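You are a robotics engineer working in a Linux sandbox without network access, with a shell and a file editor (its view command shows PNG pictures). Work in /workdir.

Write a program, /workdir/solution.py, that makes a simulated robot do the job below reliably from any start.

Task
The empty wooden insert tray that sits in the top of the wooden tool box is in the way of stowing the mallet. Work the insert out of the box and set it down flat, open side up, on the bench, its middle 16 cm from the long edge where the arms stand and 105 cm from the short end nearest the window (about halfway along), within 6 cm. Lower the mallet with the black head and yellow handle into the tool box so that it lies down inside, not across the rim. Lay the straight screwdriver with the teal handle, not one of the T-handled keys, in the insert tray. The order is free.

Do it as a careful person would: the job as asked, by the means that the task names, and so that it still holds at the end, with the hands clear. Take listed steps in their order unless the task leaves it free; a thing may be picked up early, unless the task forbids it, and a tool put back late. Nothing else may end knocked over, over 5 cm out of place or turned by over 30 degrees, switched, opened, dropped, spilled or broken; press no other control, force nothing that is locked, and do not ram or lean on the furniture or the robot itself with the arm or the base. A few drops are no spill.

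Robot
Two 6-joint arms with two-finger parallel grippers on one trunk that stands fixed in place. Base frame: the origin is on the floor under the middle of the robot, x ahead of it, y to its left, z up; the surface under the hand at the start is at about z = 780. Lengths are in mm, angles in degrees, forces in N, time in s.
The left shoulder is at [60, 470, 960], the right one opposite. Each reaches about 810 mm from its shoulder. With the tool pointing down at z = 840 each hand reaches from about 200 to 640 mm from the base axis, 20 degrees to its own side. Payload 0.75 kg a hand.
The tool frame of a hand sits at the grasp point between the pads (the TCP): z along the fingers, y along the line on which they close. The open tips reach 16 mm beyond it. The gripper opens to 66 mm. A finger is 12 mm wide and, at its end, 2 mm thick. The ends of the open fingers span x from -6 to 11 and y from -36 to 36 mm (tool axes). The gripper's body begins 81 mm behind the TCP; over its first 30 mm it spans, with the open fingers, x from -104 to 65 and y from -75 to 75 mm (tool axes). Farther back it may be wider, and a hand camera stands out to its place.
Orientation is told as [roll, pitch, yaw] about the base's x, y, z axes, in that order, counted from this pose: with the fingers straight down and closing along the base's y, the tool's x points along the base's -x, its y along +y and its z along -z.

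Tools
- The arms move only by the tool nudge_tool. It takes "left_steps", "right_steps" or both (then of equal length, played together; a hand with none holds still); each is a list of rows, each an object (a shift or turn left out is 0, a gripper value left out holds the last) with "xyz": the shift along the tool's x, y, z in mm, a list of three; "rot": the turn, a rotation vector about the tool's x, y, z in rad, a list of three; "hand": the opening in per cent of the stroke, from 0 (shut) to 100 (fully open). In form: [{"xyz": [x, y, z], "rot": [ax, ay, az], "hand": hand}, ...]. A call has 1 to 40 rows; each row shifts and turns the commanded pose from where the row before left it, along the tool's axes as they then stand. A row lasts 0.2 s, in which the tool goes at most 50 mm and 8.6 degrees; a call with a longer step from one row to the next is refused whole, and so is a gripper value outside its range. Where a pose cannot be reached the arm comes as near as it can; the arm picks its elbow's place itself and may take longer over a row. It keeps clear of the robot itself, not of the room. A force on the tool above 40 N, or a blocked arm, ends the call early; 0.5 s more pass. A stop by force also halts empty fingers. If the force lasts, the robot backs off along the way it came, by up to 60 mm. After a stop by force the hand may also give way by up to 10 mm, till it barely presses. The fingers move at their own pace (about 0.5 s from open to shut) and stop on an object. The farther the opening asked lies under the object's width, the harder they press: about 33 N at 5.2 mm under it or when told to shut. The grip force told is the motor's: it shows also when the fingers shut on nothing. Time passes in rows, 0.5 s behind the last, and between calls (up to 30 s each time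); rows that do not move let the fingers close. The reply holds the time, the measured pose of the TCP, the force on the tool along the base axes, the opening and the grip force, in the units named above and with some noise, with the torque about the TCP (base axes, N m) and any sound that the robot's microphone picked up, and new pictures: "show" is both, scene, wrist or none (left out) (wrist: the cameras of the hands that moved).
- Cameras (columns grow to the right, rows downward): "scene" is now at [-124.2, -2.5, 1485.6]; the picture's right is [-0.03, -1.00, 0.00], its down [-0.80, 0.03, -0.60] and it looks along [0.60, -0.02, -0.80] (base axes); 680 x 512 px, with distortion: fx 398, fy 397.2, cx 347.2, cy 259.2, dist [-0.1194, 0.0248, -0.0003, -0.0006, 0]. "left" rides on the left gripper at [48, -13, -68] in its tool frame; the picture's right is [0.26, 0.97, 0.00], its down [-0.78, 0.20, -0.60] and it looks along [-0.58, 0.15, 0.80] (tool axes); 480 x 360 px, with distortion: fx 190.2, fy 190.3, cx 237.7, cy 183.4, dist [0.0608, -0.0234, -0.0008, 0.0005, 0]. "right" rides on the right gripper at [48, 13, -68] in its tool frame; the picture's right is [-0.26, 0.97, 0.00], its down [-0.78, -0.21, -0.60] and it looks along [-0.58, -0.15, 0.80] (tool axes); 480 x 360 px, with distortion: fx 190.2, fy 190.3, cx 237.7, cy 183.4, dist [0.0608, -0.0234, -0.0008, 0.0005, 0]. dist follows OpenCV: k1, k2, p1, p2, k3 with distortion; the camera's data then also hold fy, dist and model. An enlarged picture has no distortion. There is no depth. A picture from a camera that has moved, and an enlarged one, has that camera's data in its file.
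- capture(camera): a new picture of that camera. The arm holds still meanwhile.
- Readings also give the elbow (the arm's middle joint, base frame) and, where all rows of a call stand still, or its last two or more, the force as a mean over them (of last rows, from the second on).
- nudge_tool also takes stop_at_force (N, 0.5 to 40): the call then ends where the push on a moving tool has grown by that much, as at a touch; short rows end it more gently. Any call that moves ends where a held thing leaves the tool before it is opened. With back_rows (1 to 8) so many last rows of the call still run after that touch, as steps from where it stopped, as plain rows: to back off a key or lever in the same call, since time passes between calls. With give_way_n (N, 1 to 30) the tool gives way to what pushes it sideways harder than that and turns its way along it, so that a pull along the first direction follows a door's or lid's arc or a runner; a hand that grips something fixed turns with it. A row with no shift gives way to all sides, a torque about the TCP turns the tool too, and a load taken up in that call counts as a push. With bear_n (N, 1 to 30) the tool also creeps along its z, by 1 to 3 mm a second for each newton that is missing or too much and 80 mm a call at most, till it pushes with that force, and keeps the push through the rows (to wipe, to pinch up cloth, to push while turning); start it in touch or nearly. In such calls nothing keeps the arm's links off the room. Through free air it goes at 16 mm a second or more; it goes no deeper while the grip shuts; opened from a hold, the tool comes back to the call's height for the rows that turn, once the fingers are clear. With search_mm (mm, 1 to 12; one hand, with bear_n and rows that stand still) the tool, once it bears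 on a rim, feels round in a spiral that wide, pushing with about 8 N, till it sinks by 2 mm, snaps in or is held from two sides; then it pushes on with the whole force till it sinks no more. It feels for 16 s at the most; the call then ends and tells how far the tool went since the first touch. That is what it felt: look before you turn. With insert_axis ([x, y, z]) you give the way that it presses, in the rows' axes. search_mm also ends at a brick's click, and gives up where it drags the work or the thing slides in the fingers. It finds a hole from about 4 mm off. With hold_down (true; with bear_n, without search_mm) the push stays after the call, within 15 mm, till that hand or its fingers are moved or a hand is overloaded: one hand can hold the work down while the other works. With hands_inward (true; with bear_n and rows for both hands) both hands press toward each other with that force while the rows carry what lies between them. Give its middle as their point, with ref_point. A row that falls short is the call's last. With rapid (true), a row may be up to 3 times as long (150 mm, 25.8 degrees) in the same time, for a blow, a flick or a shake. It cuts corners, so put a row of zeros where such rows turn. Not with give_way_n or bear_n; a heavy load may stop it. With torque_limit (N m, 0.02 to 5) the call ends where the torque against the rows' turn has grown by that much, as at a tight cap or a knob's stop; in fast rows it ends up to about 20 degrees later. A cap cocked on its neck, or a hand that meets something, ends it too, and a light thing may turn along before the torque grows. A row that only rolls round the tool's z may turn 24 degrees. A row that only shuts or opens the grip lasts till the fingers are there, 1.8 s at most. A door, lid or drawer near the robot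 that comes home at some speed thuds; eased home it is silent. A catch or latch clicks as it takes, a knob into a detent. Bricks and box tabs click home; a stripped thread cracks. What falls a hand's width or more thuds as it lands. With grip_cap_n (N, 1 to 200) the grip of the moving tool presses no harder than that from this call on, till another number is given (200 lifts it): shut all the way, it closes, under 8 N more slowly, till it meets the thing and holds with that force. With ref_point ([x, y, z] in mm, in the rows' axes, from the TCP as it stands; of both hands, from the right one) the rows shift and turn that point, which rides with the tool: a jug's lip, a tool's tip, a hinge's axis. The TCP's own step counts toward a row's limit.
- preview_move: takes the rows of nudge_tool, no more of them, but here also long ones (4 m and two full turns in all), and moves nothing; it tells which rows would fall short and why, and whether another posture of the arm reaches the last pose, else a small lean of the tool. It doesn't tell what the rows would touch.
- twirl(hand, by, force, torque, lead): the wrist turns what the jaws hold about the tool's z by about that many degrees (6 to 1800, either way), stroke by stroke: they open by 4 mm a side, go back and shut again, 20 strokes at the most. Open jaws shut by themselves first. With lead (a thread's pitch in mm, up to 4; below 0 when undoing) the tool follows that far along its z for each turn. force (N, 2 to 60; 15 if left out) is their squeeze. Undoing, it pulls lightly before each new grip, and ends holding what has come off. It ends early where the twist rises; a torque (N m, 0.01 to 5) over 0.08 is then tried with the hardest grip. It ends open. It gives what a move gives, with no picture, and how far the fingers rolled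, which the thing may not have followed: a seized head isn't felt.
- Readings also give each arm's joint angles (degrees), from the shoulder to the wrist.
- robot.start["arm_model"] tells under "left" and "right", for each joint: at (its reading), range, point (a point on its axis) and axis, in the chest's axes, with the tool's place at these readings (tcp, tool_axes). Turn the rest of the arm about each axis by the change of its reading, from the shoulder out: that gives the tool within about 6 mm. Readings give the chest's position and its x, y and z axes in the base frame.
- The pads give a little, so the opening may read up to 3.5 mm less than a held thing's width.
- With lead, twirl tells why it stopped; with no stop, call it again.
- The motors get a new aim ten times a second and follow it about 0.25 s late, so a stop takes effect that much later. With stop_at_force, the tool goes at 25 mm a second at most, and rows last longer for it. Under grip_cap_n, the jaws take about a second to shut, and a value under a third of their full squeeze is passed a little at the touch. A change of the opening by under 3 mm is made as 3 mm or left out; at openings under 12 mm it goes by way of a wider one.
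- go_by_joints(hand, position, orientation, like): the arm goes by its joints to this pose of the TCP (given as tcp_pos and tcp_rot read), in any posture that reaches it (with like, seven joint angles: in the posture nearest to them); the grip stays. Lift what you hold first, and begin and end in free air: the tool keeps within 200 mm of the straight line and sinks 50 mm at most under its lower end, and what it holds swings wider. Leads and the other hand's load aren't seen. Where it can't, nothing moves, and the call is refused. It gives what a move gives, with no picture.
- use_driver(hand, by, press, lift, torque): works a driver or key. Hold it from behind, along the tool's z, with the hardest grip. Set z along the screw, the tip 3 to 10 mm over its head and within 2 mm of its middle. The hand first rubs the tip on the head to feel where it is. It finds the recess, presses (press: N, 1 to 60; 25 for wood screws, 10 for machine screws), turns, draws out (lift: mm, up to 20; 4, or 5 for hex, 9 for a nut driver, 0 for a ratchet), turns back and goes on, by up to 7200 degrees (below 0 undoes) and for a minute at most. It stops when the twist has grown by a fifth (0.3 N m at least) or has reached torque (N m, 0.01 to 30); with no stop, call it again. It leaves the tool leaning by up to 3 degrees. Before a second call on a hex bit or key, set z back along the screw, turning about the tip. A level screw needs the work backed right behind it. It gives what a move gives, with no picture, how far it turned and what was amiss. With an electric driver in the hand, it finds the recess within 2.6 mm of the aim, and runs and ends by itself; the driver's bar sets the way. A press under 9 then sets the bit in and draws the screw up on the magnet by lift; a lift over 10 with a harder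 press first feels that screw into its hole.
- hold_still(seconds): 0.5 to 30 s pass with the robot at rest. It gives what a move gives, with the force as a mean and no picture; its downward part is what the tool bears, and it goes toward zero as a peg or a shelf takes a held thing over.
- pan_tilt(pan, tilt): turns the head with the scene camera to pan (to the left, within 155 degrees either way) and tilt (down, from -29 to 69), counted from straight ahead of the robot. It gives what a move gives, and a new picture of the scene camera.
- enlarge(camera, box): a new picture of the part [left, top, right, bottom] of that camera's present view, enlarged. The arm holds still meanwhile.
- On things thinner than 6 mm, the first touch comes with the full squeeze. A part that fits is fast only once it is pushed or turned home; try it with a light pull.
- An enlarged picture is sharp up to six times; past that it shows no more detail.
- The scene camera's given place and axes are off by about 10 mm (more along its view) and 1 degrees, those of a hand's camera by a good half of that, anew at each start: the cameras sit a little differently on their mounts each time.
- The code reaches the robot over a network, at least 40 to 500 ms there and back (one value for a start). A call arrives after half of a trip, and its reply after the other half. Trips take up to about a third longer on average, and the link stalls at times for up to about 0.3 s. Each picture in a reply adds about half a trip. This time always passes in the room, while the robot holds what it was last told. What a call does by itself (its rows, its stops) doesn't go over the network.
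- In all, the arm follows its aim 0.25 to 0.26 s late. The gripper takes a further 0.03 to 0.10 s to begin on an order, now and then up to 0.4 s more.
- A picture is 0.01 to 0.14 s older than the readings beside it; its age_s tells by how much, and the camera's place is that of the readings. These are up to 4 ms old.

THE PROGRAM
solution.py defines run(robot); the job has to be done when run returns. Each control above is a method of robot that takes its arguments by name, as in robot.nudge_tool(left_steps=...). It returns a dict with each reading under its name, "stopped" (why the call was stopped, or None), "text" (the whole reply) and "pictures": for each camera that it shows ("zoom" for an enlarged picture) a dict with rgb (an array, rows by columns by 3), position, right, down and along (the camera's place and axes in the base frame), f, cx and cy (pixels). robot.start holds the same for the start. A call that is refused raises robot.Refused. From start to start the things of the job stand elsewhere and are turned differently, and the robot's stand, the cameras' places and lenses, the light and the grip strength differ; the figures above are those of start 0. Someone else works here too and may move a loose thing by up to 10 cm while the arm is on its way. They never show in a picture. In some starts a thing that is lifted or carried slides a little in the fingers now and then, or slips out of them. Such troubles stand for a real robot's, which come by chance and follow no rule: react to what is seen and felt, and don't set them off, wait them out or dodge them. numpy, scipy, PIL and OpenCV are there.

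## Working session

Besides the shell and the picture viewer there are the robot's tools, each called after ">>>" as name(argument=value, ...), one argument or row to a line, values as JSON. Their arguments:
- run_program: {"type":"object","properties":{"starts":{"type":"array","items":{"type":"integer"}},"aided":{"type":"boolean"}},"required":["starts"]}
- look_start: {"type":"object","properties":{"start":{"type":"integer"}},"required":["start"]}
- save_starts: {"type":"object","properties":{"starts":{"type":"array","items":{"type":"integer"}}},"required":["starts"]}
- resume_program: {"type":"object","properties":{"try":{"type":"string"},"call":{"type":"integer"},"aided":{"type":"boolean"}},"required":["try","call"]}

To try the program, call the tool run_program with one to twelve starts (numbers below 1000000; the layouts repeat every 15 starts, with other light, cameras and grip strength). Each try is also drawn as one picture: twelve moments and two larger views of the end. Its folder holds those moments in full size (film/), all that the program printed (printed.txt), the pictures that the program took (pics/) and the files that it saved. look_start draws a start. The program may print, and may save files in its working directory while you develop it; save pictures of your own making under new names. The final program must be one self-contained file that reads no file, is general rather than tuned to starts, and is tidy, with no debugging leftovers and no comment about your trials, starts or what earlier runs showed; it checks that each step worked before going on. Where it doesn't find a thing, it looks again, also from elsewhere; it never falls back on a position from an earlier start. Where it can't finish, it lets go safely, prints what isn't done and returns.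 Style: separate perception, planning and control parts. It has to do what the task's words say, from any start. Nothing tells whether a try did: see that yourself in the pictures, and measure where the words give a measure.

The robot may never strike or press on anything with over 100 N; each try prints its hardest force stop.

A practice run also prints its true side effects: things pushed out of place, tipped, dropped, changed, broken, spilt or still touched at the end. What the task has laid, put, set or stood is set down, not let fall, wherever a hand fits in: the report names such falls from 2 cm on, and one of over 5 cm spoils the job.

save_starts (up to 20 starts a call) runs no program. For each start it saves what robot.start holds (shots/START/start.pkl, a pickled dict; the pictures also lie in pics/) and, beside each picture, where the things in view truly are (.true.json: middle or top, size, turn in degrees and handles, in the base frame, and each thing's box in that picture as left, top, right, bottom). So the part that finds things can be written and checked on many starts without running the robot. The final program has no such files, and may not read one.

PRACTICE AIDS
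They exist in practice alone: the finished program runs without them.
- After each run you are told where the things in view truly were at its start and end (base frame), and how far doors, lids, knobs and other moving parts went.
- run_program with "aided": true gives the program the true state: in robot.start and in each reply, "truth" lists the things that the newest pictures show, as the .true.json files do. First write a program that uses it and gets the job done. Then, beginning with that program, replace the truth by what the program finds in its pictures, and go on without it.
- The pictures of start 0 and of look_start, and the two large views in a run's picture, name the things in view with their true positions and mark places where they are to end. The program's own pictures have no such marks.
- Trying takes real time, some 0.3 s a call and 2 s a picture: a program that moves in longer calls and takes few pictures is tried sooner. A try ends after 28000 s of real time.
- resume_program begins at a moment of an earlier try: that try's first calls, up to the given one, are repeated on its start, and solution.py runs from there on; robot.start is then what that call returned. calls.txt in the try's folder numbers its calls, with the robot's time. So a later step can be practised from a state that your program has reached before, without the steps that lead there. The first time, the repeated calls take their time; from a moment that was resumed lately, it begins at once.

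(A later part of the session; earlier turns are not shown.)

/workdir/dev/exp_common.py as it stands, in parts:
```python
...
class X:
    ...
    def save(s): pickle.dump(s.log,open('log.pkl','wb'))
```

View /workdir/runs/042_start3013/film.png

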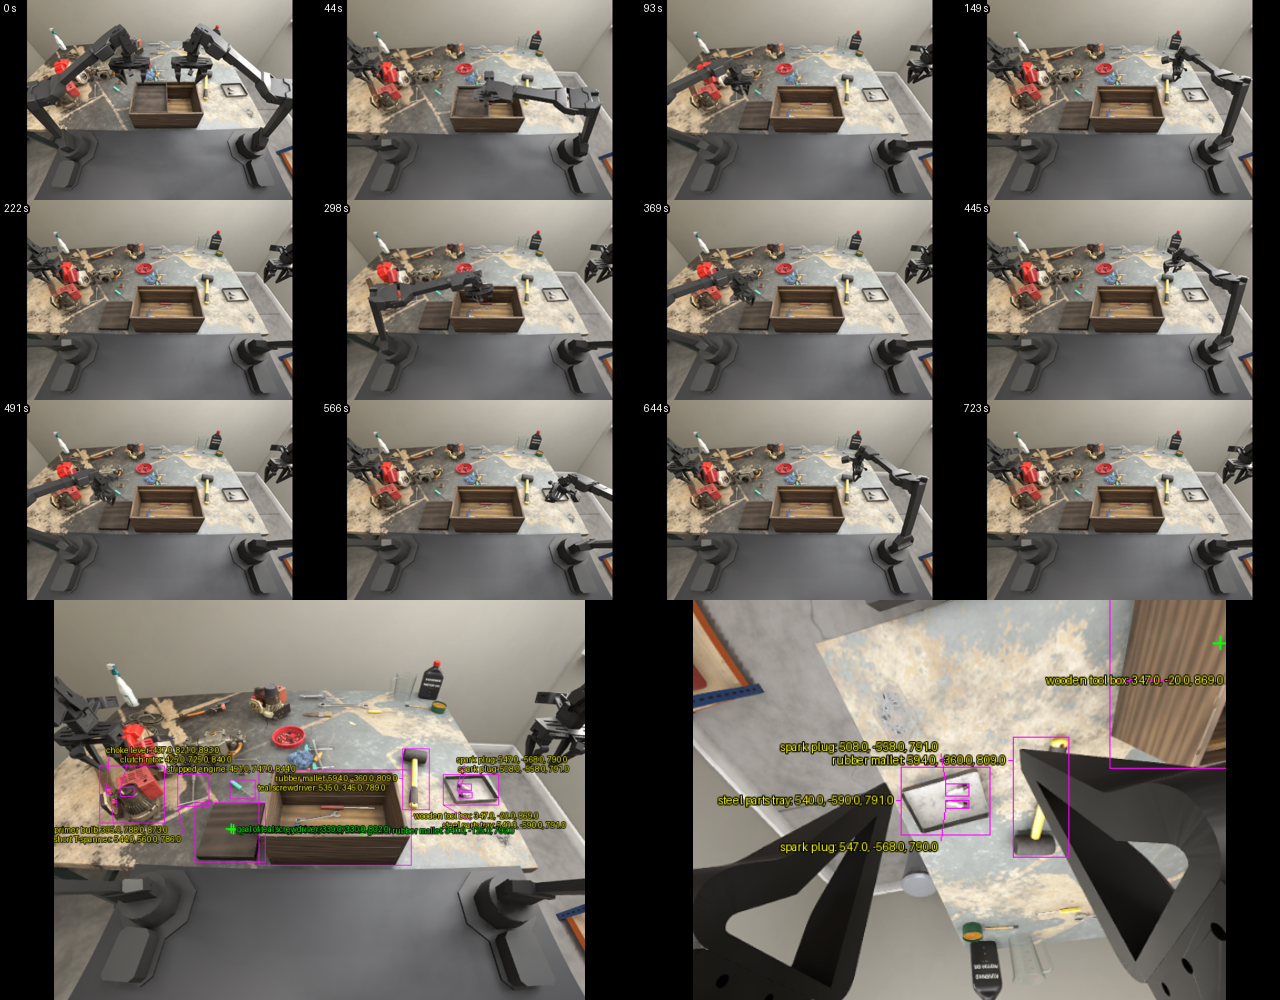

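```bash
cd /workdir && sed -n 28,75p runs/042_start3013/calls.txt | cut -c1-220; ls runs/042_start3013/pics | sed -n 1,200p | tr '\n' ' ' | cut -c1-2500
```

```text
28 54.6 s nudge_tool
29 55.8 s nudge_tool
30 59.9 s nudge_tool
31 61.1 s pan_tilt
32 63.1 s enlarge
33 65.9 s enlarge
34 70.0 s nudge_tool
35 73.3 s nudge_tool
36 74.2 s nudge_tool
37 76.6 s nudge_tool
38 77.5 s nudge_tool
39 78.3 s nudge_tool
40 79.8 s nudge_tool
41 81.9 s nudge_tool
42 83.7 s nudge_tool
43 85.0 s nudge_tool
44 86.5 s nudge_tool
45 87.3 s nudge_tool
46 91.7 s nudge_tool
47 93.4 s nudge_tool
48 94.8 s nudge_tool
49 96.7 s nudge_tool
50 97.9 s pan_tilt
51 106.2 s enlarge
52 108.1 s enlarge
53 111.8 s nudge_tool
54 115.3 s nudge_tool
55 116.1 s nudge_tool
56 127.8 s nudge_tool
57 130.5 s nudge_tool
58 131.3 s nudge_tool
59 144.5 s nudge_tool
60 145.7 s nudge_tool
61 148.4 s nudge_tool
62 149.3 s nudge_tool
63 161.8 s nudge_tool
64 162.8 s nudge_tool
65 168.6 s nudge_tool
66 169.5 s nudge_tool
67 181.6 s nudge_tool
68 187.6 s nudge_tool
69 188.4 s nudge_tool
70 202.1 s nudge_tool
71 203.2 s nudge_tool
72 207.1 s nudge_tool
73 207.9 s nudge_tool
74 220.5 s nudge_tool
75 221.6 s pan_tilt
000_left.json 000_left.png 000_right.json 000_right.png 000_scene.json 000_scene.png 003_left.json 003_left.png 006_left.json 006_left.png 010_right.json 010_right.png 012_right.json 012_right.png 013_scene.json 013_scene.png 014_scene.json 014_scene.png 015_scene.json 015_scene.png 016_zoom.json 016_zoom.png 017_zoom.json 017_zoom.png 021_right.json 021_right.png 021_scene.json 021_scene.png 038_scene.json 038_scene.png 039_zoom.json 039_zoom.png 040_zoom.json 040_zoom.png 044_left.json 044_left.png 044_scene.json 044_scene.png 055_left.json 055_left.png 055_scene.json 055_scene.png 061_scene.json 061_scene.png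 062_zoom.json 062_zoom.png 064_zoom.json 064_zoom.png 068_left.json 068_left.png 068_scene.json 068_scene.png 072_left.json 072_left.png 072_scene.json 072_scene.png 077_right.json 077_right.png 077_scene.json 077_scene.png 082_left.json 082_left.png 082_scene.json 082_scene.png 086_left.json 086_left.png 086_scene.json 086_scene.png 091_right.json 091_right.png 091_scene.json 091_scene.png 094_scene.json 094_scene.png 097_left.json 097_left.png 097_scene.json 097_scene.png 101_left.json 101_left.png 101_scene.json 101_scene.png 106_right.json 106_right.png 106_scene.json 106_scene.png 111_left.json 111_left.png 111_scene.json 111_scene.png 115_left.json 115_left.png 115_scene.json 115_scene.png 120_right.json 120_right.png 120_scene.json 120_scene.png 123_right.json 123_right.png 123_scene.json 123_scene.png 127_left.json 127_left.png 127_scene.json 127_scene.png 129_scene.json 129_scene.png 132_left.json 132_left.png 132_scene.json 132_scene.png 135_left.json 135_left.png 135_scene.json 135_scene.png 139_right.json 139_right.png 139_scene.json 139_scene.png 143_left.json 143_left.png 143_scene.json 143_scene.png 146_left.json 146_left.png 146_scene.json 146_scene.png 150_right.json 150_right.png 150_scene.json 150_scene.png 154_left.json 154_left.png 154_scene.json 154_scene.png 157_left.json 157_left.png 157_scene.json 157_scene.png 159_scene.json 159_scene.png 160_zoom.json 160_zoom.png 161_zoom.json 161_zoom.png 164_left.json 164_left.png 164_scene.json 164_scene.png 167_left.json 167_left.png 167_scene.json 167_scene.png 171_right.json 171_right.png 171_scene.json 171_scene.png 175_left.json 175_left.png 175_scene.json 175_scene.png 179_right.json 179_right.png 179_scene.json 179_scene.png 183_left.json 183_left.png 183_scene.json 183_scene.png 185_scene.json 185_scene.png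 186_zoom.json 186_zoom.png 187_zoom.json 187_zoom.png 190_left.json 19
```

```bash
cd /workdir && python - <<'E'
from PIL import Image
d='runs/042_start3013/pics/'
ims=[Image.open(d+n+'.png').convert('RGB') for n in ('055_left','055_scene','061_scene','062_zoom')]
W=Image.new('RGB',(1280,960))
for i,im in enumerate(ims):
    W.paste(im.resize((640,480)),((i%2)*640,(i//2)*480))
W.save('view/f3013.png')
E
sed -n 36,50p runs/042_start3013/calls.txt; ls runs/042_start3013; cat src/20_things.py
```

```text
36 74.2 s nudge_tool
37 76.6 s nudge_tool
38 77.5 s nudge_tool
39 78.3 s nudge_tool
40 79.8 s nudge_tool
41 81.9 s nudge_tool
42 83.7 s nudge_tool
43 85.0 s nudge_tool
44 86.5 s nudge_tool
45 87.3 s nudge_tool
46 91.7 s nudge_tool
47 93.4 s nudge_tool
48 94.8 s nudge_tool
49 96.7 s nudge_tool
50 97.9 s pan_tilt
calls.txt
film
film.png
pics
printed.txt
solution.py
# ----------------------------------------------------------------------------
# What the things look like (mm, each in its own frame)
# ----------------------------------------------------------------------------

# Bench: origin at the corner of its top from which the task measures, x across it, y along it.
BENCH_Z = 780.0
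BENCH_SIZE, BENCH_SLAB = (1200.0, 2100.0), 42.0
BENCH_BLOCKS = [Block((0, 0, -BENCH_SLAB), (*BENCH_SIZE, 0))]
BENCH_BLOCK = Block((-2000, -2000, BENCH_Z - 100), (2000, 2000, BENCH_Z))  # all of its level, in the base frame
BENCH_SIDES = [((x, 0, z), (x, BENCH_SIZE[1], z)) for x, z in ((0, 0), (0, -BENCH_SLAB), (BENCH_SIZE[0], 0))]
BENCH_ENDS = [((0, y, 0), (BENCH_SIZE[0], y, 0)) for y in (0, BENCH_SIZE[1])]
GOAL_FROM_EDGE, GOAL_FROM_END, GOAL_TOLERANCE = 160.0, 1050.0, 60.0

BOX_HALF, BOX_HEIGHT, BOX_WALL, BOX_FLOOR = (125.0, 200.0), 178.0, 11.0, 10.0
BOX_INNER = (BOX_HALF[0] - BOX_WALL, BOX_HALF[1] - BOX_WALL)
LEDGE_TOP, LEDGE_SIZE = 148.0, 10.0
BOX_BLOCKS = open_case(*BOX_HALF, BOX_HEIGHT, BOX_WALL, BOX_FLOOR) + [
    Block((s * BOX_INNER[0], -BOX_INNER[1], LEDGE_TOP - LEDGE_SIZE), (s * (BOX_INNER[0] - LEDGE_SIZE), BOX_INNER[1], LEDGE_TOP))
    for s in (-1, 1)]
BOX_INSIDE_EDGES = outline(*BOX_INNER, BOX_FLOOR) + [
    ((s * x, -BOX_INNER[1], z), (s * x, BOX_INNER[1], z)) for s in (-1, 1)
    for x, z in ((BOX_INNER[0], LEDGE_TOP), (BOX_INNER[0] - LEDGE_SIZE, LEDGE_TOP - LEDGE_SIZE))]
BOX_EDGES = (outline(*BOX_HALF, BOX_HEIGHT) + outline(*BOX_INNER, BOX_HEIGHT) + outline(*BOX_HALF, 0.0)
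             + uprights(*BOX_HALF, 0.0, BOX_HEIGHT) + BOX_INSIDE_EDGES)

TRAY_HALF, TRAY_HEIGHT, TRAY_WALL = (112.0, 98.0), 28.0, 6.0
TRAY_INNER = (TRAY_HALF[0] - TRAY_WALL, TRAY_HALF[1] - TRAY_WALL)
TRAY_BLOCKS = open_case(*TRAY_HALF, TRAY_HEIGHT, TRAY_WALL, TRAY_WALL)
TRAY_CORNERS = np.reshape(uprights(*TRAY_HALF, 0.0, TRAY_HEIGHT), (-1, 3))
TRAY_EDGES = (outline(*TRAY_HALF, TRAY_HEIGHT) + outline(*TRAY_INNER, TRAY_HEIGHT)
              + outline(*TRAY_INNER, TRAY_WALL) + outline(*TRAY_HALF, 0.0) + uprights(*TRAY_HALF, 0.0, TRAY_HEIGHT))

# Mallet: origin in the middle of the head, x along the handle. Handle parts are (from, to, radius).
HEAD_RADIUS, HEAD_HALF = 29.0, 50.0
SHAFT, GRIP, CAP = (29.0, 184.0, 11.5), (184.0, 265.0, 15.5), (265.0, 290.0, 13.5)
MALLET_DROOP, SHAFT_OVAL = 3.0, 0.88
HEAD_PROFILE = [(-HEAD_HALF, 24), (-47, 27), (-31, 28.1), (-15, 28.8), (0, HEAD_RADIUS)]
MALLET_PARTS = [Turned(HEAD_PROFILE + [(-x, r) for x, r in HEAD_PROFILE[-2::-1]], Pose(R=turn(UP, 90)))] + [
    Turned(profile, oval=SHAFT_OVAL) for profile in (
        [(28, SHAFT[2]), (169, SHAFT[2])], [(169, 12.3), (SHAFT[1], 12.3)], [(GRIP[0], GRIP[2]), (GRIP[1], GRIP[2])],
        [(CAP[0], CAP[2]), (CAP[1] - 6, CAP[2]), (CAP[1], 8.5)])]
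MALLET_BLOCKS = [Block((-HEAD_RADIUS, -HEAD_HALF, -12), (HEAD_RADIUS, HEAD_HALF, 12), Pose(R=turn([0, 1, 0], a)))
                 for a in (0, 45, 90, 135)] + [Block((a, -r, -r), (b, r, r)) for a, b, r in (SHAFT, GRIP, CAP)]
MALLET_BALLS = np.array([(0, y, 0, HEAD_RADIUS) for y in (HEAD_RADIUS - HEAD_HALF, 0, HEAD_HALF - HEAD_RADIUS)]
                        + [(x, 0, 0, r) for a, b, r in (SHAFT, GRIP, CAP) for x in np.arange(b - r, a, -14)])

# Screwdriver: origin in the middle of the handle, x toward the tip.
HANDLE, BLADE = (-36.0, 36.0, 9.0), (36.0, 120.0, 2.1)
DRIVER_PARTS = [Turned([(HANDLE[0], 6.5), (-32, 8.8), (32, 8.8), (HANDLE[1], 6.5)]), Turned([(x, BLADE[2]) for x in BLADE[:2]])]
DRIVER_BLOCKS = [Block((a, -r, -r), (b, r, r)) for a, b, r in (HANDLE, BLADE)]


def lying_mallet(x, y, yaw, floor=BENCH_Z, roll=0.0):
    """The mallet on a floor; rolled by 90 degrees its head stands on end."""
    upright = abs(np.sin(np.radians(roll)))
    return Pose((x, y, floor + HEAD_RADIUS + upright * (HEAD_HALF - HEAD_RADIUS)),
                turn(UP, yaw) @ turn([0, 1, 0], MALLET_DROOP * (1 + upright)) @ turn([1, 0, 0], roll))


def mallet_roll(mallet):
    return float(np.degrees(np.arctan2(*mallet.R[2, 1:])))


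def aslant(mallet):
    """Whether the mallet lies other than flat, with its head on its side, on the bench or on the box's floor."""
    return mallet.tilt > 15 or mallet.p[2] > BENCH_Z + HEAD_RADIUS + 40


def lying_driver(x, y, yaw, floor=BENCH_Z):
    return Pose.flat(x, y, floor + HANDLE[2], yaw)


SHAPES = {"box": BOX_BLOCKS, "tray": TRAY_BLOCKS, "mallet": MALLET_BLOCKS, "screwdriver": DRIVER_BLOCKS}
TOOL_ENDS = {"mallet": [(0, -HEAD_HALF, 0), (0, HEAD_HALF, 0), (-HEAD_RADIUS, 0, 0), (CAP[1], 0, 0)],
             "screwdriver": [(HANDLE[0], 0, 0), (BLADE[1], 0, 0)]}


class Scene:
    """Where the things are, as far as known, and where those left a hand that were not set down in their place."""

    def __init__(self):
        self.poses, self.fallen = {}, {}
        self.bench = None

    def contents(self, name):
        """The things that go along when that one is moved."""
        if name == "box":
            return [other for other, pose in self.poses.items() if other != name and self.holds(name, pose.p)]
        return ["screwdriver"] if name == "tray" and self.lies_in("screwdriver", name) else []

    def move(self, name, pose):
        for other in self.contents(name):
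            self.poses[other] = pose @ self.poses[name].inverse() @ self.poses[other]
        self.poses[name] = pose

    def others(self, name):
        """The poses of all but that thing and what would be carried in it."""
        carried = [name] + (self.contents(name) if name == "tray" else [])
        return {other: pose for other, pose in self.poses.items() if other not in carried}

    def blocks(self, left_out=None):
        return [block for name, pose in self.others(left_out).items() for block in placed(SHAPES[name], pose)]

    def holds(self, case, points, slack=0.0):
        """Whether all the points lie over the inside of the box or the tray."""
        inner = np.array(BOX_INNER if case == "box" else TRAY_INNER)
        return case in self.poses and bool((np.abs(self.poses[case].local(points)[..., :2]) < inner + slack).all())

    def floor_under(self, point):
        """The height of the topmost floor at a place."""
        if self.holds("tray", point):
            return self.poses["tray"].p[2] + TRAY_WALL
        return BENCH_Z + BOX_FLOOR * self.holds("box", point)

    def lies_in(self, name, case):
        """Whether a tool lies wholly inside the box or the tray, below its rim."""
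        if name not in self.poses or case not in self.poses:
            return False
        ends = self.poses[name].apply(TOOL_ENDS[name])
        heights = self.poses[case].local(ends)[:, 2]
        rim, slack = (BOX_HEIGHT - HEAD_RADIUS, 35.0) if case == "box" else (TRAY_HEIGHT, 4.0)
        return self.holds(case, ends, slack) and 0 < heights.min() and heights.max() < rim

    @property
    def tray_at_box(self):
        return "tray" in self.poses and self.holds("box", self.poses["tray"].p, BOX_WALL)

    @property
    def tray_seated(self):
        return self.tray_at_box and self.poses["tray"].tilt < 3 and abs(self.poses["tray"].p[2] - BENCH_Z - LEDGE_TOP) < 10

    @property
    def tray_placed(self):
        distance = self.poses["tray"].gap(Pose(self.tray_goal))[0] if "tray" in self.poses else np.inf
        return distance < 0.7 * GOAL_TOLERANCE and self.poses["tray"].tilt < 3

    @property
    def tray_goal(self):
        return self.bench.apply((GOAL_FROM_EDGE, GOAL_FROM_END, 0.0))
```

View /workdir/view/f3013.png

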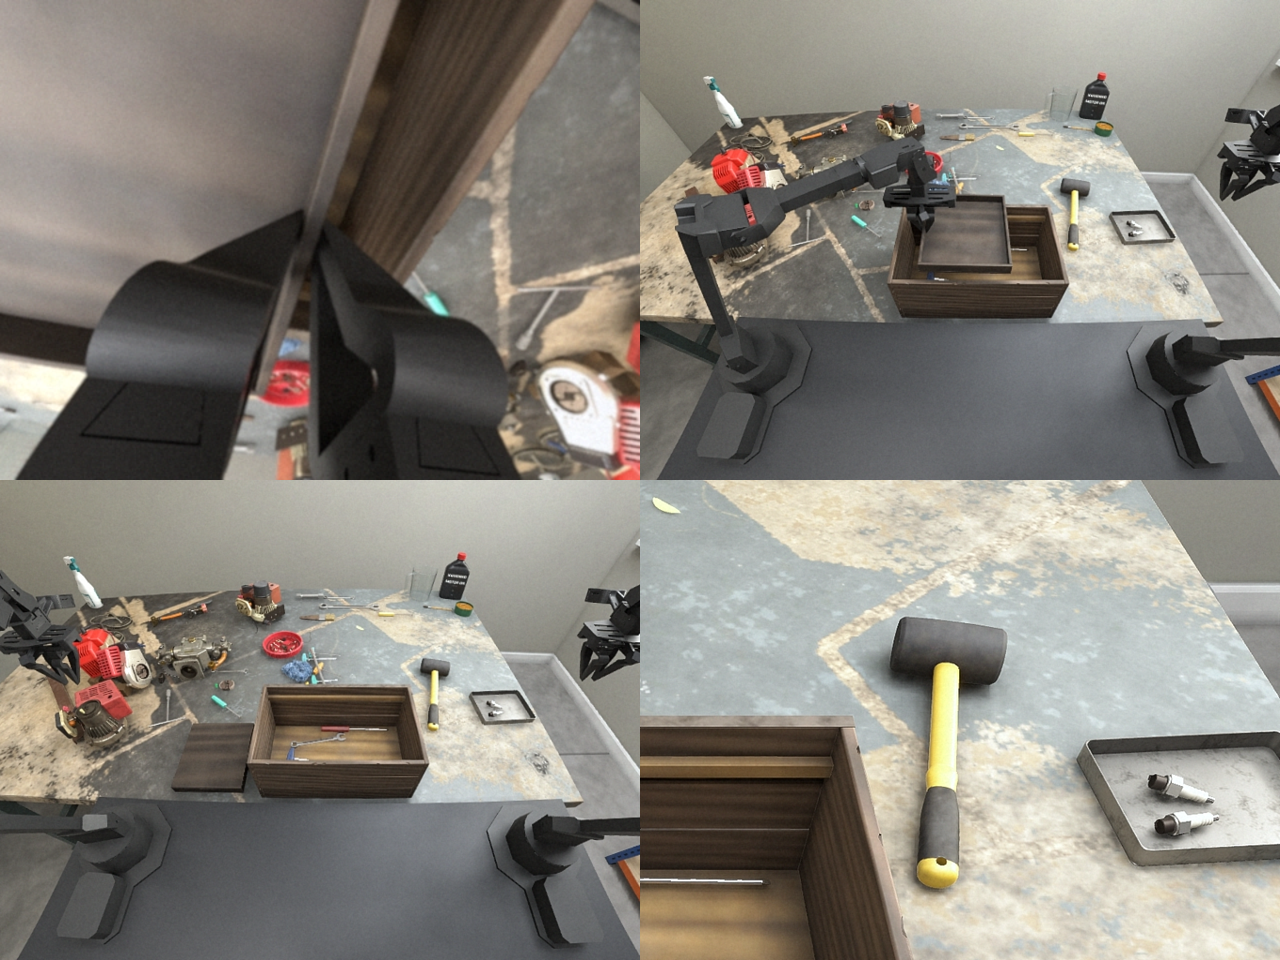

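```bash
cd /workdir && cat src/70_control.py && cat dev/build_exp.sh dev/build_drop.sh
```

```text
# ----------------------------------------------------------------------------
# Control
# ----------------------------------------------------------------------------

class Setback(Exception):
    """A step did not work out."""


class Link:
    """The robot, with the last reply that held readings."""

    def __init__(self, robot):
        self.robot, self.reply = robot, robot.start

    def call(self, control, **arguments):
        try:
            reply = getattr(self.robot, control)(**arguments)
        except self.robot.Refused as refusal:
            raise Setback(f"{control} was refused: {refusal}") from refusal
        if "left_tcp_pos" in reply:
            self.reply = reply
        return reply


SHOULDER_PLAY, ELBOW_PLAY = 0.0018, 0.55  # degrees that friction holds back: per mm of reach, and in all
REVERSAL = 0.2


def against_friction(model, track, drive):
    """Aims that draw the tool along a track of read poses: shoulder and elbow lead by what their friction holds back.

    The drive tells, from -1 to 1, which way these two joints were last driven; the one at the end is returned too.
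    """
    angles = model.joints(track.p, track.R)[0][:, 1:3]
    aims = []
    for pose, change in zip(track.poses(), np.diff(angles, axis=0, prepend=angles[:1])):
        drive = np.clip(drive + change / REVERSAL, -1, 1)
        reach = np.linalg.norm((pose.p - model.shoulder)[:2])
        aims.append(model.swung(pose, drive[0] * SHOULDER_PLAY * reach, drive[1] * ELBOW_PLAY))
    return aims, drive


class Arm:
    """Moves one arm to true tool poses. Its soft joints trail the aim, so the aim keeps the lead that it has."""

    MAX_ROWS = 40
    BRISK, CAREFUL, FEELING = (36.0, 8.0), (20.0, 6.0), (5.0, 1.5)
    TOUCH, BEARING, PROBE, MOST_LEAD, MOST_LAG = 12.0, 4.0, 8.0, 80.0, 25.0

    def __init__(self, link, model):
        self.link, self.model, self.side = link, model, model.side
        self.aim, self.drive = self.read, np.zeros(2)

    @property
    def read(self):
        return read_pose(self.link.reply, self.side)

    @property
    def tool(self):
        return self.model.tool(self.link.reply)

    @property
    def opening(self):
        return self.model.opening(self.link.reply)

    def nudge(self, rows, **options):
        """Plays some rows. After a stop the robot aims at where the tool is."""
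        reply = self.link.call("nudge_tool", **{self.side + "_steps": rows}, **options)
        if reply["stopped"]:
            self.aim, self.drive = self.read, np.zeros(2)
        return reply

    def pause(self, show):
        """Holds still for a moment; returns the readings and the pictures asked for."""
        return self.nudge([{}], show=show)

    def set_jaws(self, opening):
        """A stop by force halts the fingers on their way, so the order is then given again."""
        for _ in range(3):
            if not self.nudge([{"hand": float(np.clip(100 * opening / STROKE, 0, 100))}, {}])["stopped"]:
                return

    def follow(self, aims, **options):
        """Leads the aim through poses a row apart; returns why the robot stopped on the way, or None."""
        for first in range(0, len(aims), self.MAX_ROWS):
            part = aims[first:first + self.MAX_ROWS]
            steps = [(a.inverse() @ b).six() for a, b in zip([self.aim] + part, part)]
            rows = [{"xyz": step[:3].tolist(), "rot": np.radians(step[3:]).tolist()} for step in steps]
            stopped = self.nudge(rows, **options)["stopped"]
            if stopped:
                return stopped
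            self.aim = part[-1]
        return None

    def steer(self, poses, pace, **options):
        """Moves the tool through the poses; returns why the robot stopped on the way, or None."""
        start = self.read
        track = Track([start] + [Pose(*self.model.as_read(pose.p, pose.R)) for pose in poses], *pace)
        aims, self.drive = against_friction(self.model, track, self.drive)
        lead = Pose(self.aim.p - aims[0].p, self.aim.R @ aims[0].R.T) if self.aim.gap(start)[0] < self.MOST_LEAD else Pose()
        aims = Track([self.aim] + [aim.led(lead) for aim in aims[1:]], 1.25 * pace[0], 1.05 * pace[1]).poses()
        stopped = self.follow(aims[1:], **options)
        if self.aim.gap(self.read)[1] > self.MOST_LAG:
            return self.follow(aims[-2::-1]) or "the wrist could not follow, so it went back"
        return stopped

    def move(self, poses, pace=CAREFUL, within=None):
        """Moves through free air and, if asked, corrects till the tool is within so many mm of the last pose."""
        for _ in range(4):
            stopped = self.steer(poses, pace)
            if stopped:
                raise Setback(f"the {self.side} arm stopped: {stopped}")
            distance, angle = self.tool.gap(poses[-1])
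            if distance < (within or 40.0) and angle < (within or 40.0) / 2:
                return
            poses = poses[-1:]
        if distance > 20:
            raise Setback(f"the {self.side} arm did not get where it should")

    def feel(self, target, beyond=0.0):
        """Goes straight to a pose, and on by beyond, till something bears; returns how far it stayed short.

        Friction in the joints can feel like a touch, so only what also stops short, unguarded steps counts.
        The push of these steps is taken back afterwards.
        """
        way, stalls, eased = unit(target.p - self.tool.p), 0, self.aim

        def short():
            return (target.p - self.tool.p) @ way

        for _ in range(10):
            before = short()
            if before < 3.0 or stalls == 2:
                break
            self.steer([self.tool.toward(target, min(1.0, self.PROBE / before))], self.FEELING)
            stalls = stalls + 1 if before - short() < 2.0 else 0
            if not stalls:
                self.steer([target.shifted(beyond * way)], self.FEELING, stop_at_force=self.TOUCH)
                eased = self.aim
        shortfall = short()
        if stalls:
            self.follow(Track([self.aim, eased], *self.CAREFUL).poses()[1:])
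        return shortfall

    def touch_down(self):
        """Creeps straight down till the tool bears lightly on what is just below it."""
        before = self.read
        if not self.nudge([{}] * 6, bear_n=self.BEARING, insert_axis=(self.aim.R.T @ -UP).tolist())["stopped"]:
            self.aim = self.aim.shifted(self.read.p - before.p)


cat src/*.py dev/exp_common.py $1 > solution.py
# usage: build_drop.sh name lo hi aside onlylook
cd /workdir; (cat src/*.py dev/debug.py; echo "DROP_NAME, DROP_RANGE, DROP_ASIDE, DROP_ONLY_LOOK = '$1', ($2, $3), $4, $5"; cat dev/drop.py) > solution.py; python -c "import solution"
```

```bash
cd /workdir && sed -n 1,204p src/80_job.py && sed -n 300,336p src/80_job.py
```

```text
# ----------------------------------------------------------------------------
# The job
# ----------------------------------------------------------------------------

HEAD_VIEWS = ((0, 50), (-25, 50), (25, 50))
GRIP_WIDTHS = {"tray": (2.5, 11.0), "mallet": (9.0, 29.0), "screwdriver": (11.0, 22.0)}
ZOOM_RADII = {"mallet": 210.0, "screwdriver": 135.0}
MAY_REST_HIGH = {"tray": 12.0, "mallet": 30.0, "screwdriver": 20.0}
FAIR_PRICE = 0.45
EASED_LIFT = 4.0
MAX_ROUNDS, MAX_SETBACKS, MAX_SLIDES, MAX_VIEWS, MAX_DOUBTS = 30, 6, 4, 6, 2


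@dataclass
class Load:
    """What a hand holds, and its pose in the tool frame."""
    name: str
    held: Pose


class Slipped(Setback):
    """A held thing has left the fingers."""


class Job:
    def __init__(self, robot):
        self.link, self.scene = Link(robot), Scene()
        self.start = robot.start
        models = {side: ArmModel(robot.start, side) for side in SIDES}
        self.observer = Observer(models, self.scene)
        self.planners = {side: Planner(model, self.scene) for side, model in models.items()}
        self.arms = {side: Arm(self.link, model) for side, model in models.items()}
        self.last_seen = {}
        self.setbacks = dict.fromkeys(SHAPES, 0)
        self.slides = dict.fromkeys(SHAPES, 0)

    # Looking

    def head_view(self, pan, tilt):
        return self.observer.view(self.link.call("pan_tilt", pan=pan, tilt=tilt), "scene")

    def enlarge(self, view, point, radius):
        """An enlarged view of what lies around a point in the head's latest view."""
        half = view.size / 2 / np.clip(view.size[1] * view.pose.local(point)[2] / (2 * radius * view.focal[1]), 1, 5)
        middle = np.clip(view.project(point), half, view.size - half)
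        reply = self.link.call("enlarge", camera="scene", box=np.r_[middle - half, middle + half].round().astype(int).tolist())
        return self.observer.enlarged(view, reply["pictures"]["zoom"])

    def glance(self, arm, held=()):
        """Views from the head and from an arm's hand, with the box's pose and that hand's error checked by them."""
        reply = arm.pause(show="both")
        head = self.observer.view(reply, "scene")
        if self.observer.locate("box", [head], held):
            self.observer.calibrate_hand(arm.side, reply, held=held)
        return [head, self.observer.view(reply, arm.side)]

    def look_at(self, arm, name):
        """Finds a thing near a hand. A tool is placed by that hand's camera alone, whose errors the hand shares."""
        views = self.glance(arm)
        if name == "tray":
            return self.observer.locate(name, views)
        return self.observer.locate_by_hand(name, arm.side, self.link.reply)

    def survey(self):
        """Calibrates the cameras and finds the bench and the box."""
        for side, arm in self.arms.items():
            arm.move([self.parking(arm)], Arm.BRISK)
            replies = []
            for opening in (STROKE / 2, STROKE):
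                arm.set_jaws(opening)
                replies.append(arm.pause(show="wrist"))
            self.observer.calibrate_mount(side, replies)
        looks = (self.link.call("pan_tilt", pan=pan, tilt=tilt) for pan, tilt in HEAD_VIEWS)
        if not any(self.observer.calibrate(reply, self.start) for reply in looks):
            raise Setback("the tool box is nowhere to be seen")
        views = [self.observer.view(self.link.reply, "scene")]
        for pan in (-35, 35):
            views.append(self.head_view(pan, 44))
            self.scene.bench = find_bench(views, self.scene.poses["box"], self.scene.blocks())
            if self.scene.bench:
                return
        raise Setback("the bench's edges are nowhere to be seen")

    def find_from_head(self, name, view):
        """Looks for a thing in the head's latest view, and for a tool in enlarged parts of it, the likeliest first."""
        if name not in ZOOM_RADII:
            return self.observer.locate(name, [view])
        points = self.observer.suspects(name, view)[:4]
        if name in self.scene.poses:
            known = (self.scene.poses[name] @ FINDERS[name].middle).p
            if not view.shows(known[None], self.scene.blocks(name))[0]:
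                return True
            points = [known] + [point for point in points if np.linalg.norm(point - known) > 30]
        return any(self.observer.locate(name, [self.enlarge(view, point, ZOOM_RADII[name])]) for point in points)

    def search(self, name, head):
        """Looks for a thing with the hands' cameras, first where it was last and where the head's view does not reach."""
        chances = Chances(self.scene, name, head, [arm.model.shoulder for arm in self.arms.values()])
        if name in self.last_seen:
            chances.hint(self.last_seen[name], 55.0, 200.0)
        view = head
        for _ in range(MAX_VIEWS):
            for rank, point in enumerate(self.observer.suspects(name, view)[:2] if name in FINDERS else []):
                chances.hint(point, 35.0, 80.0 / (1 + rank))
            options = [(*planner.viewpoint(self.observer.view(self.start, side), chances.points, chances.weights), side)
                       for side, planner in self.planners.items()]
            tool, _, side = max(options, key=lambda option: option[1])
            if tool is None:
                break
            arm = self.arms[side]
            self.park(but=arm)
            arm.set_jaws(STROKE)
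            self.travel(arm, tool)
            if self.look_at(arm, name):
                return True
            view = self.observer.view(self.link.reply, side)
            chances.rule_out(view)
        return False

    def forget(self, name):
        if name in self.scene.poses:
            self.last_seen[name] = self.scene.poses.pop(name).p

    def take_stock(self, doubted=()):
        """Brings all poses up to date, with the arms out of the way; doubted things are looked for from near."""
        self.park()
        view = self.head_view(*HEAD_VIEWS[0])
        missing = [name for name in SHAPES if name in doubted or not self.find_from_head(name, view)]
        for name in missing:
            if name == "box" or (name == "mallet" and self.scene.lies_in("mallet", "box") and name not in doubted):
                continue
            if name in self.scene.poses:
                self.last_seen[name] = self.scene.poses[name].p
            if not self.search(name, view):
                self.forget(name)

    # Moving

    @staticmethod
    def parking(arm):
        return leaning_tool(arm.model.shoulder + (240, 50 * np.sign(arm.model.shoulder[1]), 190), 180)

    def park(self, but=None):
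        for arm in self.arms.values():
            if arm is not but and arm.tool.gap(self.parking(arm))[0] > 50:
                self.travel(arm, self.parking(arm))

    def travel(self, arm, goal, load=None, within=None):
        route = self.planners[arm.side].route(arm.tool, goal, arm.opening, *((load.name, load.held) if load else ()))
        if route is None:
            raise Setback(f"the {arm.side} arm has no clear way")
        arm.move(route[1:], Arm.CAREFUL if load else Arm.BRISK, within)

    # Taking

    def choose(self, errand, most=np.inf):
        """The arm and the grip that serve best, or None if none does for that price."""
        options = [(*planner.best_pick(errand), side) for side, planner in self.planners.items()]
        pick, price, side = min(options, key=lambda option: option[1])
        return (self.arms[side], pick) if price < most else None

    def approach(self, arm, errand, pick, most=np.inf):
        """Brings the hand before a thing and follows it until it is seen to lie where the grip expects it."""
        name = errand.name
        self.park(but=arm)
        arm.set_jaws(STROKE)
        for _ in range(4):
            self.travel(arm, pick.ready, within=8.0)
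            before = self.scene.poses[name]
            if not self.look_at(arm, name):
                self.forget(name)
                raise Setback(f"the {name} is not where it was")
            distance, angle = before.gap(self.scene.poses[name])
            if distance < 20 and angle < 8:
                return replace(pick, tool=self.scene.poses[name] @ before.inverse() @ pick.tool)
            pick, price = self.planners[arm.side].best_pick(errand, near=arm.tool)
            if price >= most:
                break
        raise Setback(f"the {name} has moved")

    @staticmethod
    def grips(arm, name):
        least, most = GRIP_WIDTHS[name]
        return least < arm.opening < most

    def grasp(self, arm, name, pick):
        arm.set_jaws(pick.opening)
        arm.move([backed(pick.tool, 36.0)], within=3.5)
        if arm.feel(pick.tool) < 10:
            if pick.firm:
                arm.touch_down()
                arm.model.correct(self.link.reply, arm.tool.shifted((pick.tool.p[2] - arm.tool.p[2]) * UP))
            arm.set_jaws(0)
            if self.grips(arm, name) or pick.thin:
                return Load(name, pick.held)
            arm.set_jaws(pick.opening)
        arm.move([pick.ready])
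        raise Setback(f"the fingers missed the {name}")

    # Carrying and setting down

    def check_grip(self, arm, load):
        self.scene.move(load.name, arm.tool @ load.held)
        if not self.grips(arm, load.name):
            self.deliver(arm, errand, load, way)
        except Setback:
            self.put_back(arm, load, way[-1])
            raise
        self.look_at(arm, errand.name)
        return True

    def slide(self, errand):
        """Draws a thing over what it rests on; tells whether there was a need and a plan for that."""
        name = errand.name
        worthwhile = self.slides[name] < MAX_SLIDES and np.linalg.norm(errand.motions(self.scene)[-1].p) > 20
        choice = worthwhile and self.choose(errand)
        if not choice:
            return False
        arm = choice[0]
        pick = self.approach(arm, errand, choice[1])
        self.grasp(arm, name, pick)
        self.slides[name] += 1
        start = arm.tool
        if name != "tray":
            arm.steer([start.shifted(EASED_LIFT * UP)], Arm.FEELING)
        arm.feel(errand.motions(self.scene)[-1] @ start.shifted(2 * UP))
        self.scene.move(name, self.scene.poses[name].shifted((arm.tool.p - start.p) * [1, 1, 0]))
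        self.release(arm, name, backed(arm.tool, pick.distance))
        return True

    # Deciding

    def undone(self):
        """What is still to do, by the thing that it concerns and in the order in which to do it."""
        scene = self.scene
        checks = (("tray", scene.tray_placed, "the insert tray is not in its place on the bench"),
                  ("mallet", scene.lies_in("mallet", "box"), "the mallet does not lie in the tool box"),
                  ("screwdriver", scene.lies_in("screwdriver", "tray"), "the screwdriver does not lie in the tray"))
        return {name: f"the {name} fell into its place and has not been set down there" if done else fault
                for name, done, fault in checks if not done or name in scene.fallen}
```

```bash
cd /workdir && sed -n 1,26p src/32_cases.py && sed -n 68,175p src/32_cases.py && sed -n 96,140p src/36_observer.py
```

```text
# ----------------------------------------------------------------------------
# Perception: the bench, the box and the tray
# ----------------------------------------------------------------------------

BOX, TRAY = Joinery(BOX_EDGES, 40, BOX_BLOCKS), Joinery(TRAY_EDGES, 30, TRAY_BLOCKS)
BENCH = Joinery(BENCH_SIDES + BENCH_ENDS, 50, BENCH_BLOCKS)
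INSIDE_PIECES = edge_pieces(BOX_INSIDE_EDGES, 25)
GROUND = [BENCH_BLOCK, STAND_BLOCKS[0]]
WORK_MIDDLE, WORK_RADIUS = np.array([450.0, 0.0]), 620.0


def find_rectangles(views, z, half, blocks, middle, radius, yaws, step, count):
    """The likeliest places (x, y, yaw) of a level rectangle whose middle is within radius of the given one."""
    n = int((radius + np.hypot(*half)) / step) + 2
    ticks = np.arange(-n, n + 1) * step
    points = np.dstack([*np.meshgrid(middle[0] + ticks, middle[1] + ticks), np.full((len(ticks),) * 2, z)])
    tensor, cover = np.zeros(points.shape, np.float32), np.zeros(points.shape[:2], np.float32)
    for view in views:
        q = view.pose.local(points)
        uv = view.pixels(q)
        seen = cv2.erode(view.within(view.sight(blocks), q, uv).astype(np.float32), np.ones((3, 3), np.uint8))
        flat = view.sample(view.shade, uv)
        gx, gy = (cv2.Sobel(flat, cv2.CV_32F, *order, scale=0.125) for order in ((1, 0), (0, 1)))
        tensor += np.dstack([(gx * gx).mean(-1), (gx * gy).mean(-1), (gy * gy).mean(-1)]) * seen[..., None]
        cover += seen
    tensor /= np.maximum(cover, 1)[..., None]


def box_guesses(views):
    rim = np.array(BOX_HALF) - BOX_WALL / 2
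    found = find_rectangles(views, BENCH_Z + BOX_HEIGHT, rim, [], WORK_MIDDLE, WORK_RADIUS, np.arange(-90, 90, 3), 6.0, 6)
    return [Pose.flat(x, y, BENCH_Z, yaw) for x, y, yaw in found]


def tray_guesses(views, others):
    rim = np.array(TRAY_HALF) - TRAY_WALL / 2
    found = find_rectangles(views, BENCH_Z + TRAY_HEIGHT, rim, others, WORK_MIDDLE, WORK_RADIUS, np.arange(-90, 90, 4), 5.0, 8)
    return [Pose.flat(x, y, BENCH_Z, yaw) for x, y, yaw in found]


def seated_tray(box, along):
    return box @ Pose((0, along, LEDGE_TOP))


def find_seated_tray(views, box):
    """Slides the tray along the ledges to where it best explains what shows inside the box; None if it is empty."""
    travel = BOX_INNER[1] - TRAY_HALF[1]
    options = [seated_tray(box, along) for along in np.linspace(-travel, travel, 61)] + [None]
    ends = TRAY.pieces[np.abs(TRAY.pieces[:, 0, 1] - TRAY.pieces[:, -1, 1]) < 1]
    walls = placed(BOX_BLOCKS, box)

    def evidence(tray):
        blocks = walls + (placed(TRAY_BLOCKS, tray) if tray else [])
        total = 0.0
        for view, (pose, pieces) in itertools.product(views, [(box, INSIDE_PIECES)] + ([(tray, ends)] if tray else [])):
            seen = visible_pieces(view, pieces, pose, blocks)
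            total += (edge_support(view, pose.apply(seen)) - 0.45).sum() if len(seen) else 0.0
        return total

    return max(options, key=evidence)


def supports(box):
    """What a falling tray may land on."""
    return placed(BOX_BLOCKS, box) + GROUND


def resting_trays(blocks, fell, count=8000):
    """Positions and turns in which the tray could come to rest on some blocks after a fall from a pose.

    Each is let down at a chance place and leant till it lies as low as it can there.
    """
    rng = np.random.default_rng(0)
    spread = rng.choice([0.15, 0.5, 1.0], (count, 1))
    positions = fell.p + rng.normal(0, (50, 55, 0), (count, 3)) * spread ** [1, 0.5, 1]
    spins = Rotation.from_rotvec((np.radians(fell.yaw) + rng.normal(0, 0.2, (count, 1)) * spread) * UP)
    leans = rng.uniform(-1.7, 1.7, (count, 1)) * rng.choice([0, 1], (count, 1)) * (1, 0, 0)
    hull = np.concatenate([edge_pieces(outline(*TRAY_HALF, 0), 42).reshape(-1, 3), TRAY_CORNERS])
    ticks, sky = np.arange(-400, 401, 2.0), BENCH_Z + BOX_HEIGHT + 10
    grid = np.dstack([*np.meshgrid(fell.p[0] + ticks, fell.p[1] + ticks, indexing="ij"), np.full((len(ticks),) * 2, sky)])
    tops = sky - first_entry(blocks, grid, -UP)

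    def let_down(leans):
        turns = (Rotation.from_rotvec(leans) * spins).as_matrix()
        points = hull @ turns.transpose(0, 2, 1) + positions[:, None]
        x, y = np.clip((points - grid[0, 0])[..., :2] / 2 + 0.5, 0, len(ticks) - 1).astype(int).transpose(2, 0, 1)
        return (tops[x, y] - points[..., 2]).max(axis=1) + TRAY_HEIGHT / 3 * turns[:, 2, 2], turns

    lowest = let_down(leans)[0]
    for index, step in enumerate(np.geomspace(0.1, 0.01, 50)):
        rocked = leans + np.outer(rng.normal(0, step, count), np.eye(3)[index % 2])
        heights = let_down(rocked)[0]
        leans, lowest = np.where((heights < lowest)[:, None], rocked, leans), np.minimum(heights, lowest)
    turns = let_down(leans)[1]
    return positions + np.outer(lowest - TRAY_HEIGHT / 3 * turns[:, 2, 2], UP), turns


def unexplained(view, box):
    """A mask of the pixels that do not lie on an edge of the empty box."""
    mask = np.ones(view.rgb.shape[:2], np.float32)
    lines = view.project(box.apply(visible_pieces(view, BOX.pieces, box, placed(BOX_BLOCKS, box))))
    return cv2.polylines(mask, list(lines.round().astype(np.int32)), False, 0.0, 3)


def fallen_tray_guesses(views, box, others, fell, count=14):
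    """Different poses whose edges show best, of a tray that fell from a pose."""
    positions, turns = resting_trays(supports(box), fell)
    ends, scores = TRAY.pieces[::2, 2:5:2].reshape(-1, 3), 0.0
    for view in views:
        gx, gy = (cv2.Sobel(view.shade, cv2.CV_32F, *order, scale=0.125) for order in ((1, 0), (0, 1)))
        tensor = np.dstack([(gx * gx).mean(-1), (gx * gy).mean(-1), (gy * gy).mean(-1)])
        mask = unexplained(view, box)
        tensor = cv2.GaussianBlur(tensor * mask[..., None], (0, 0), 3.5 * view.focal[0] / max(view.pose.gap(fell)[0], 200.0))
        q = view.pose.local(ends @ turns.transpose(0, 2, 1) + positions[:, None])
        uv = view.pixels(q)
        (tx, ty), uv, q = unit(uv[:, 1::2] - uv[:, ::2] + 1e-6).transpose(2, 0, 1), uv[:, ::2], q[:, ::2]
        xx, xy, yy = view.sample(tensor, uv).transpose(2, 0, 1)
        lean = ((ty * ty - tx * tx) * (xx - yy) - 4 * tx * ty * xy) / (xx + yy + 0.025 ** 2)
        eyes = (view.pose.p - positions)[:, None] @ turns
        seen = first_entry([block.grown(-0.4) for block in TRAY_BLOCKS], eyes, ends[::2] - eyes) >= 1
        scores = scores + ((lean - 0.25) * seen * view.within(view.sight(others), q, uv)).sum(axis=1)
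    guesses = []
    for index in np.argsort(-scores)[:400]:
        pose = Pose(positions[index], turns[index])
        if len(guesses) < count and all(pose.gap(other) @ np.array([1, 2]) > 28 for other in guesses):
            guesses.append(pose)
    return guesses


def tray_evidence(views, tray, box, others):
    """How much speaks for the tray at a pose, by the edges that the box does not account for."""
    if min(block.distance(tray.apply(TRAY.pieces)).min() for block in supports(box)) < -8:
        return -np.inf
    shown = [(view, tray.apply(TRAY.shown(view, tray, others))) for view in views]
                model.offset = np.zeros(3)
                self.calibrate_hand(model.side, start, HAND_DRIFT)
        return True

    def locate(self, name, views, held=()):
        """Brings a thing's pose up to date; tells whether it was seen. Held blocks may hide parts of it."""
        method = {"box": self.locate_box, "tray": self.locate_tray, "mallet": self.locate_mallet,
                  "screwdriver": self.locate_screwdriver}[name]
        return method(views, list(held))

    def locate_box(self, views, held=()):
        def fit(guess, sigma):
            self.scene.move("box", guess)
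            return fit_shape(views, BOX, self.scene.blocks("box") + list(held), guess, sigma)

        known = self.scene.poses["box"]
        box = best_fit([fit(known, LYING_DRIFT)], 0.62) or best_fit(
            [fit(guess, (12, 12, 0, 0, 0, 2)) for guess in [known] + box_guesses(views)], 0.5)
        self.scene.move("box", box or known)
        return box is not None

    def locate_tray(self, views, held=()):
        box, others = self.scene.poses["box"], self.scene.blocks("tray") + list(held)
        known = self.scene.poses.get("tray")

        def fit(guesses, sigma=LYING_DRIFT, least=GOOD_FIT):
            return best_fit([fit_shape(views, TRAY, others, guess, sigma) for guess in guesses if guess], least)

        def level_poses():
            yield fit([known]) if known and known.tilt < 0.5 and not self.scene.tray_at_box else None
            yield fit([find_seated_tray(views, box)], (1, 3, 0, 0, 0, 0.4), 0.45)
            yield fit([guess for guess in tray_guesses(views, others) if not self.scene.holds("box", guess.p, 90)])

        if "tray" in self.scene.fallen:
            tray = find_fallen_tray(views, box, others, self.scene.fallen["tray"], list(filter(None, level_poses())), known)
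        else:
            tray = next(filter(None, level_poses()), None)
        if tray:
            self.scene.poses["tray"] = tray
        return tray is not None

    def sights(self, name, views, held=()):
        blocks = [block.grown(1.5) for block in self.scene.blocks(name) + list(held)]
        return [(view, view.sight(blocks)) for view in views]
```

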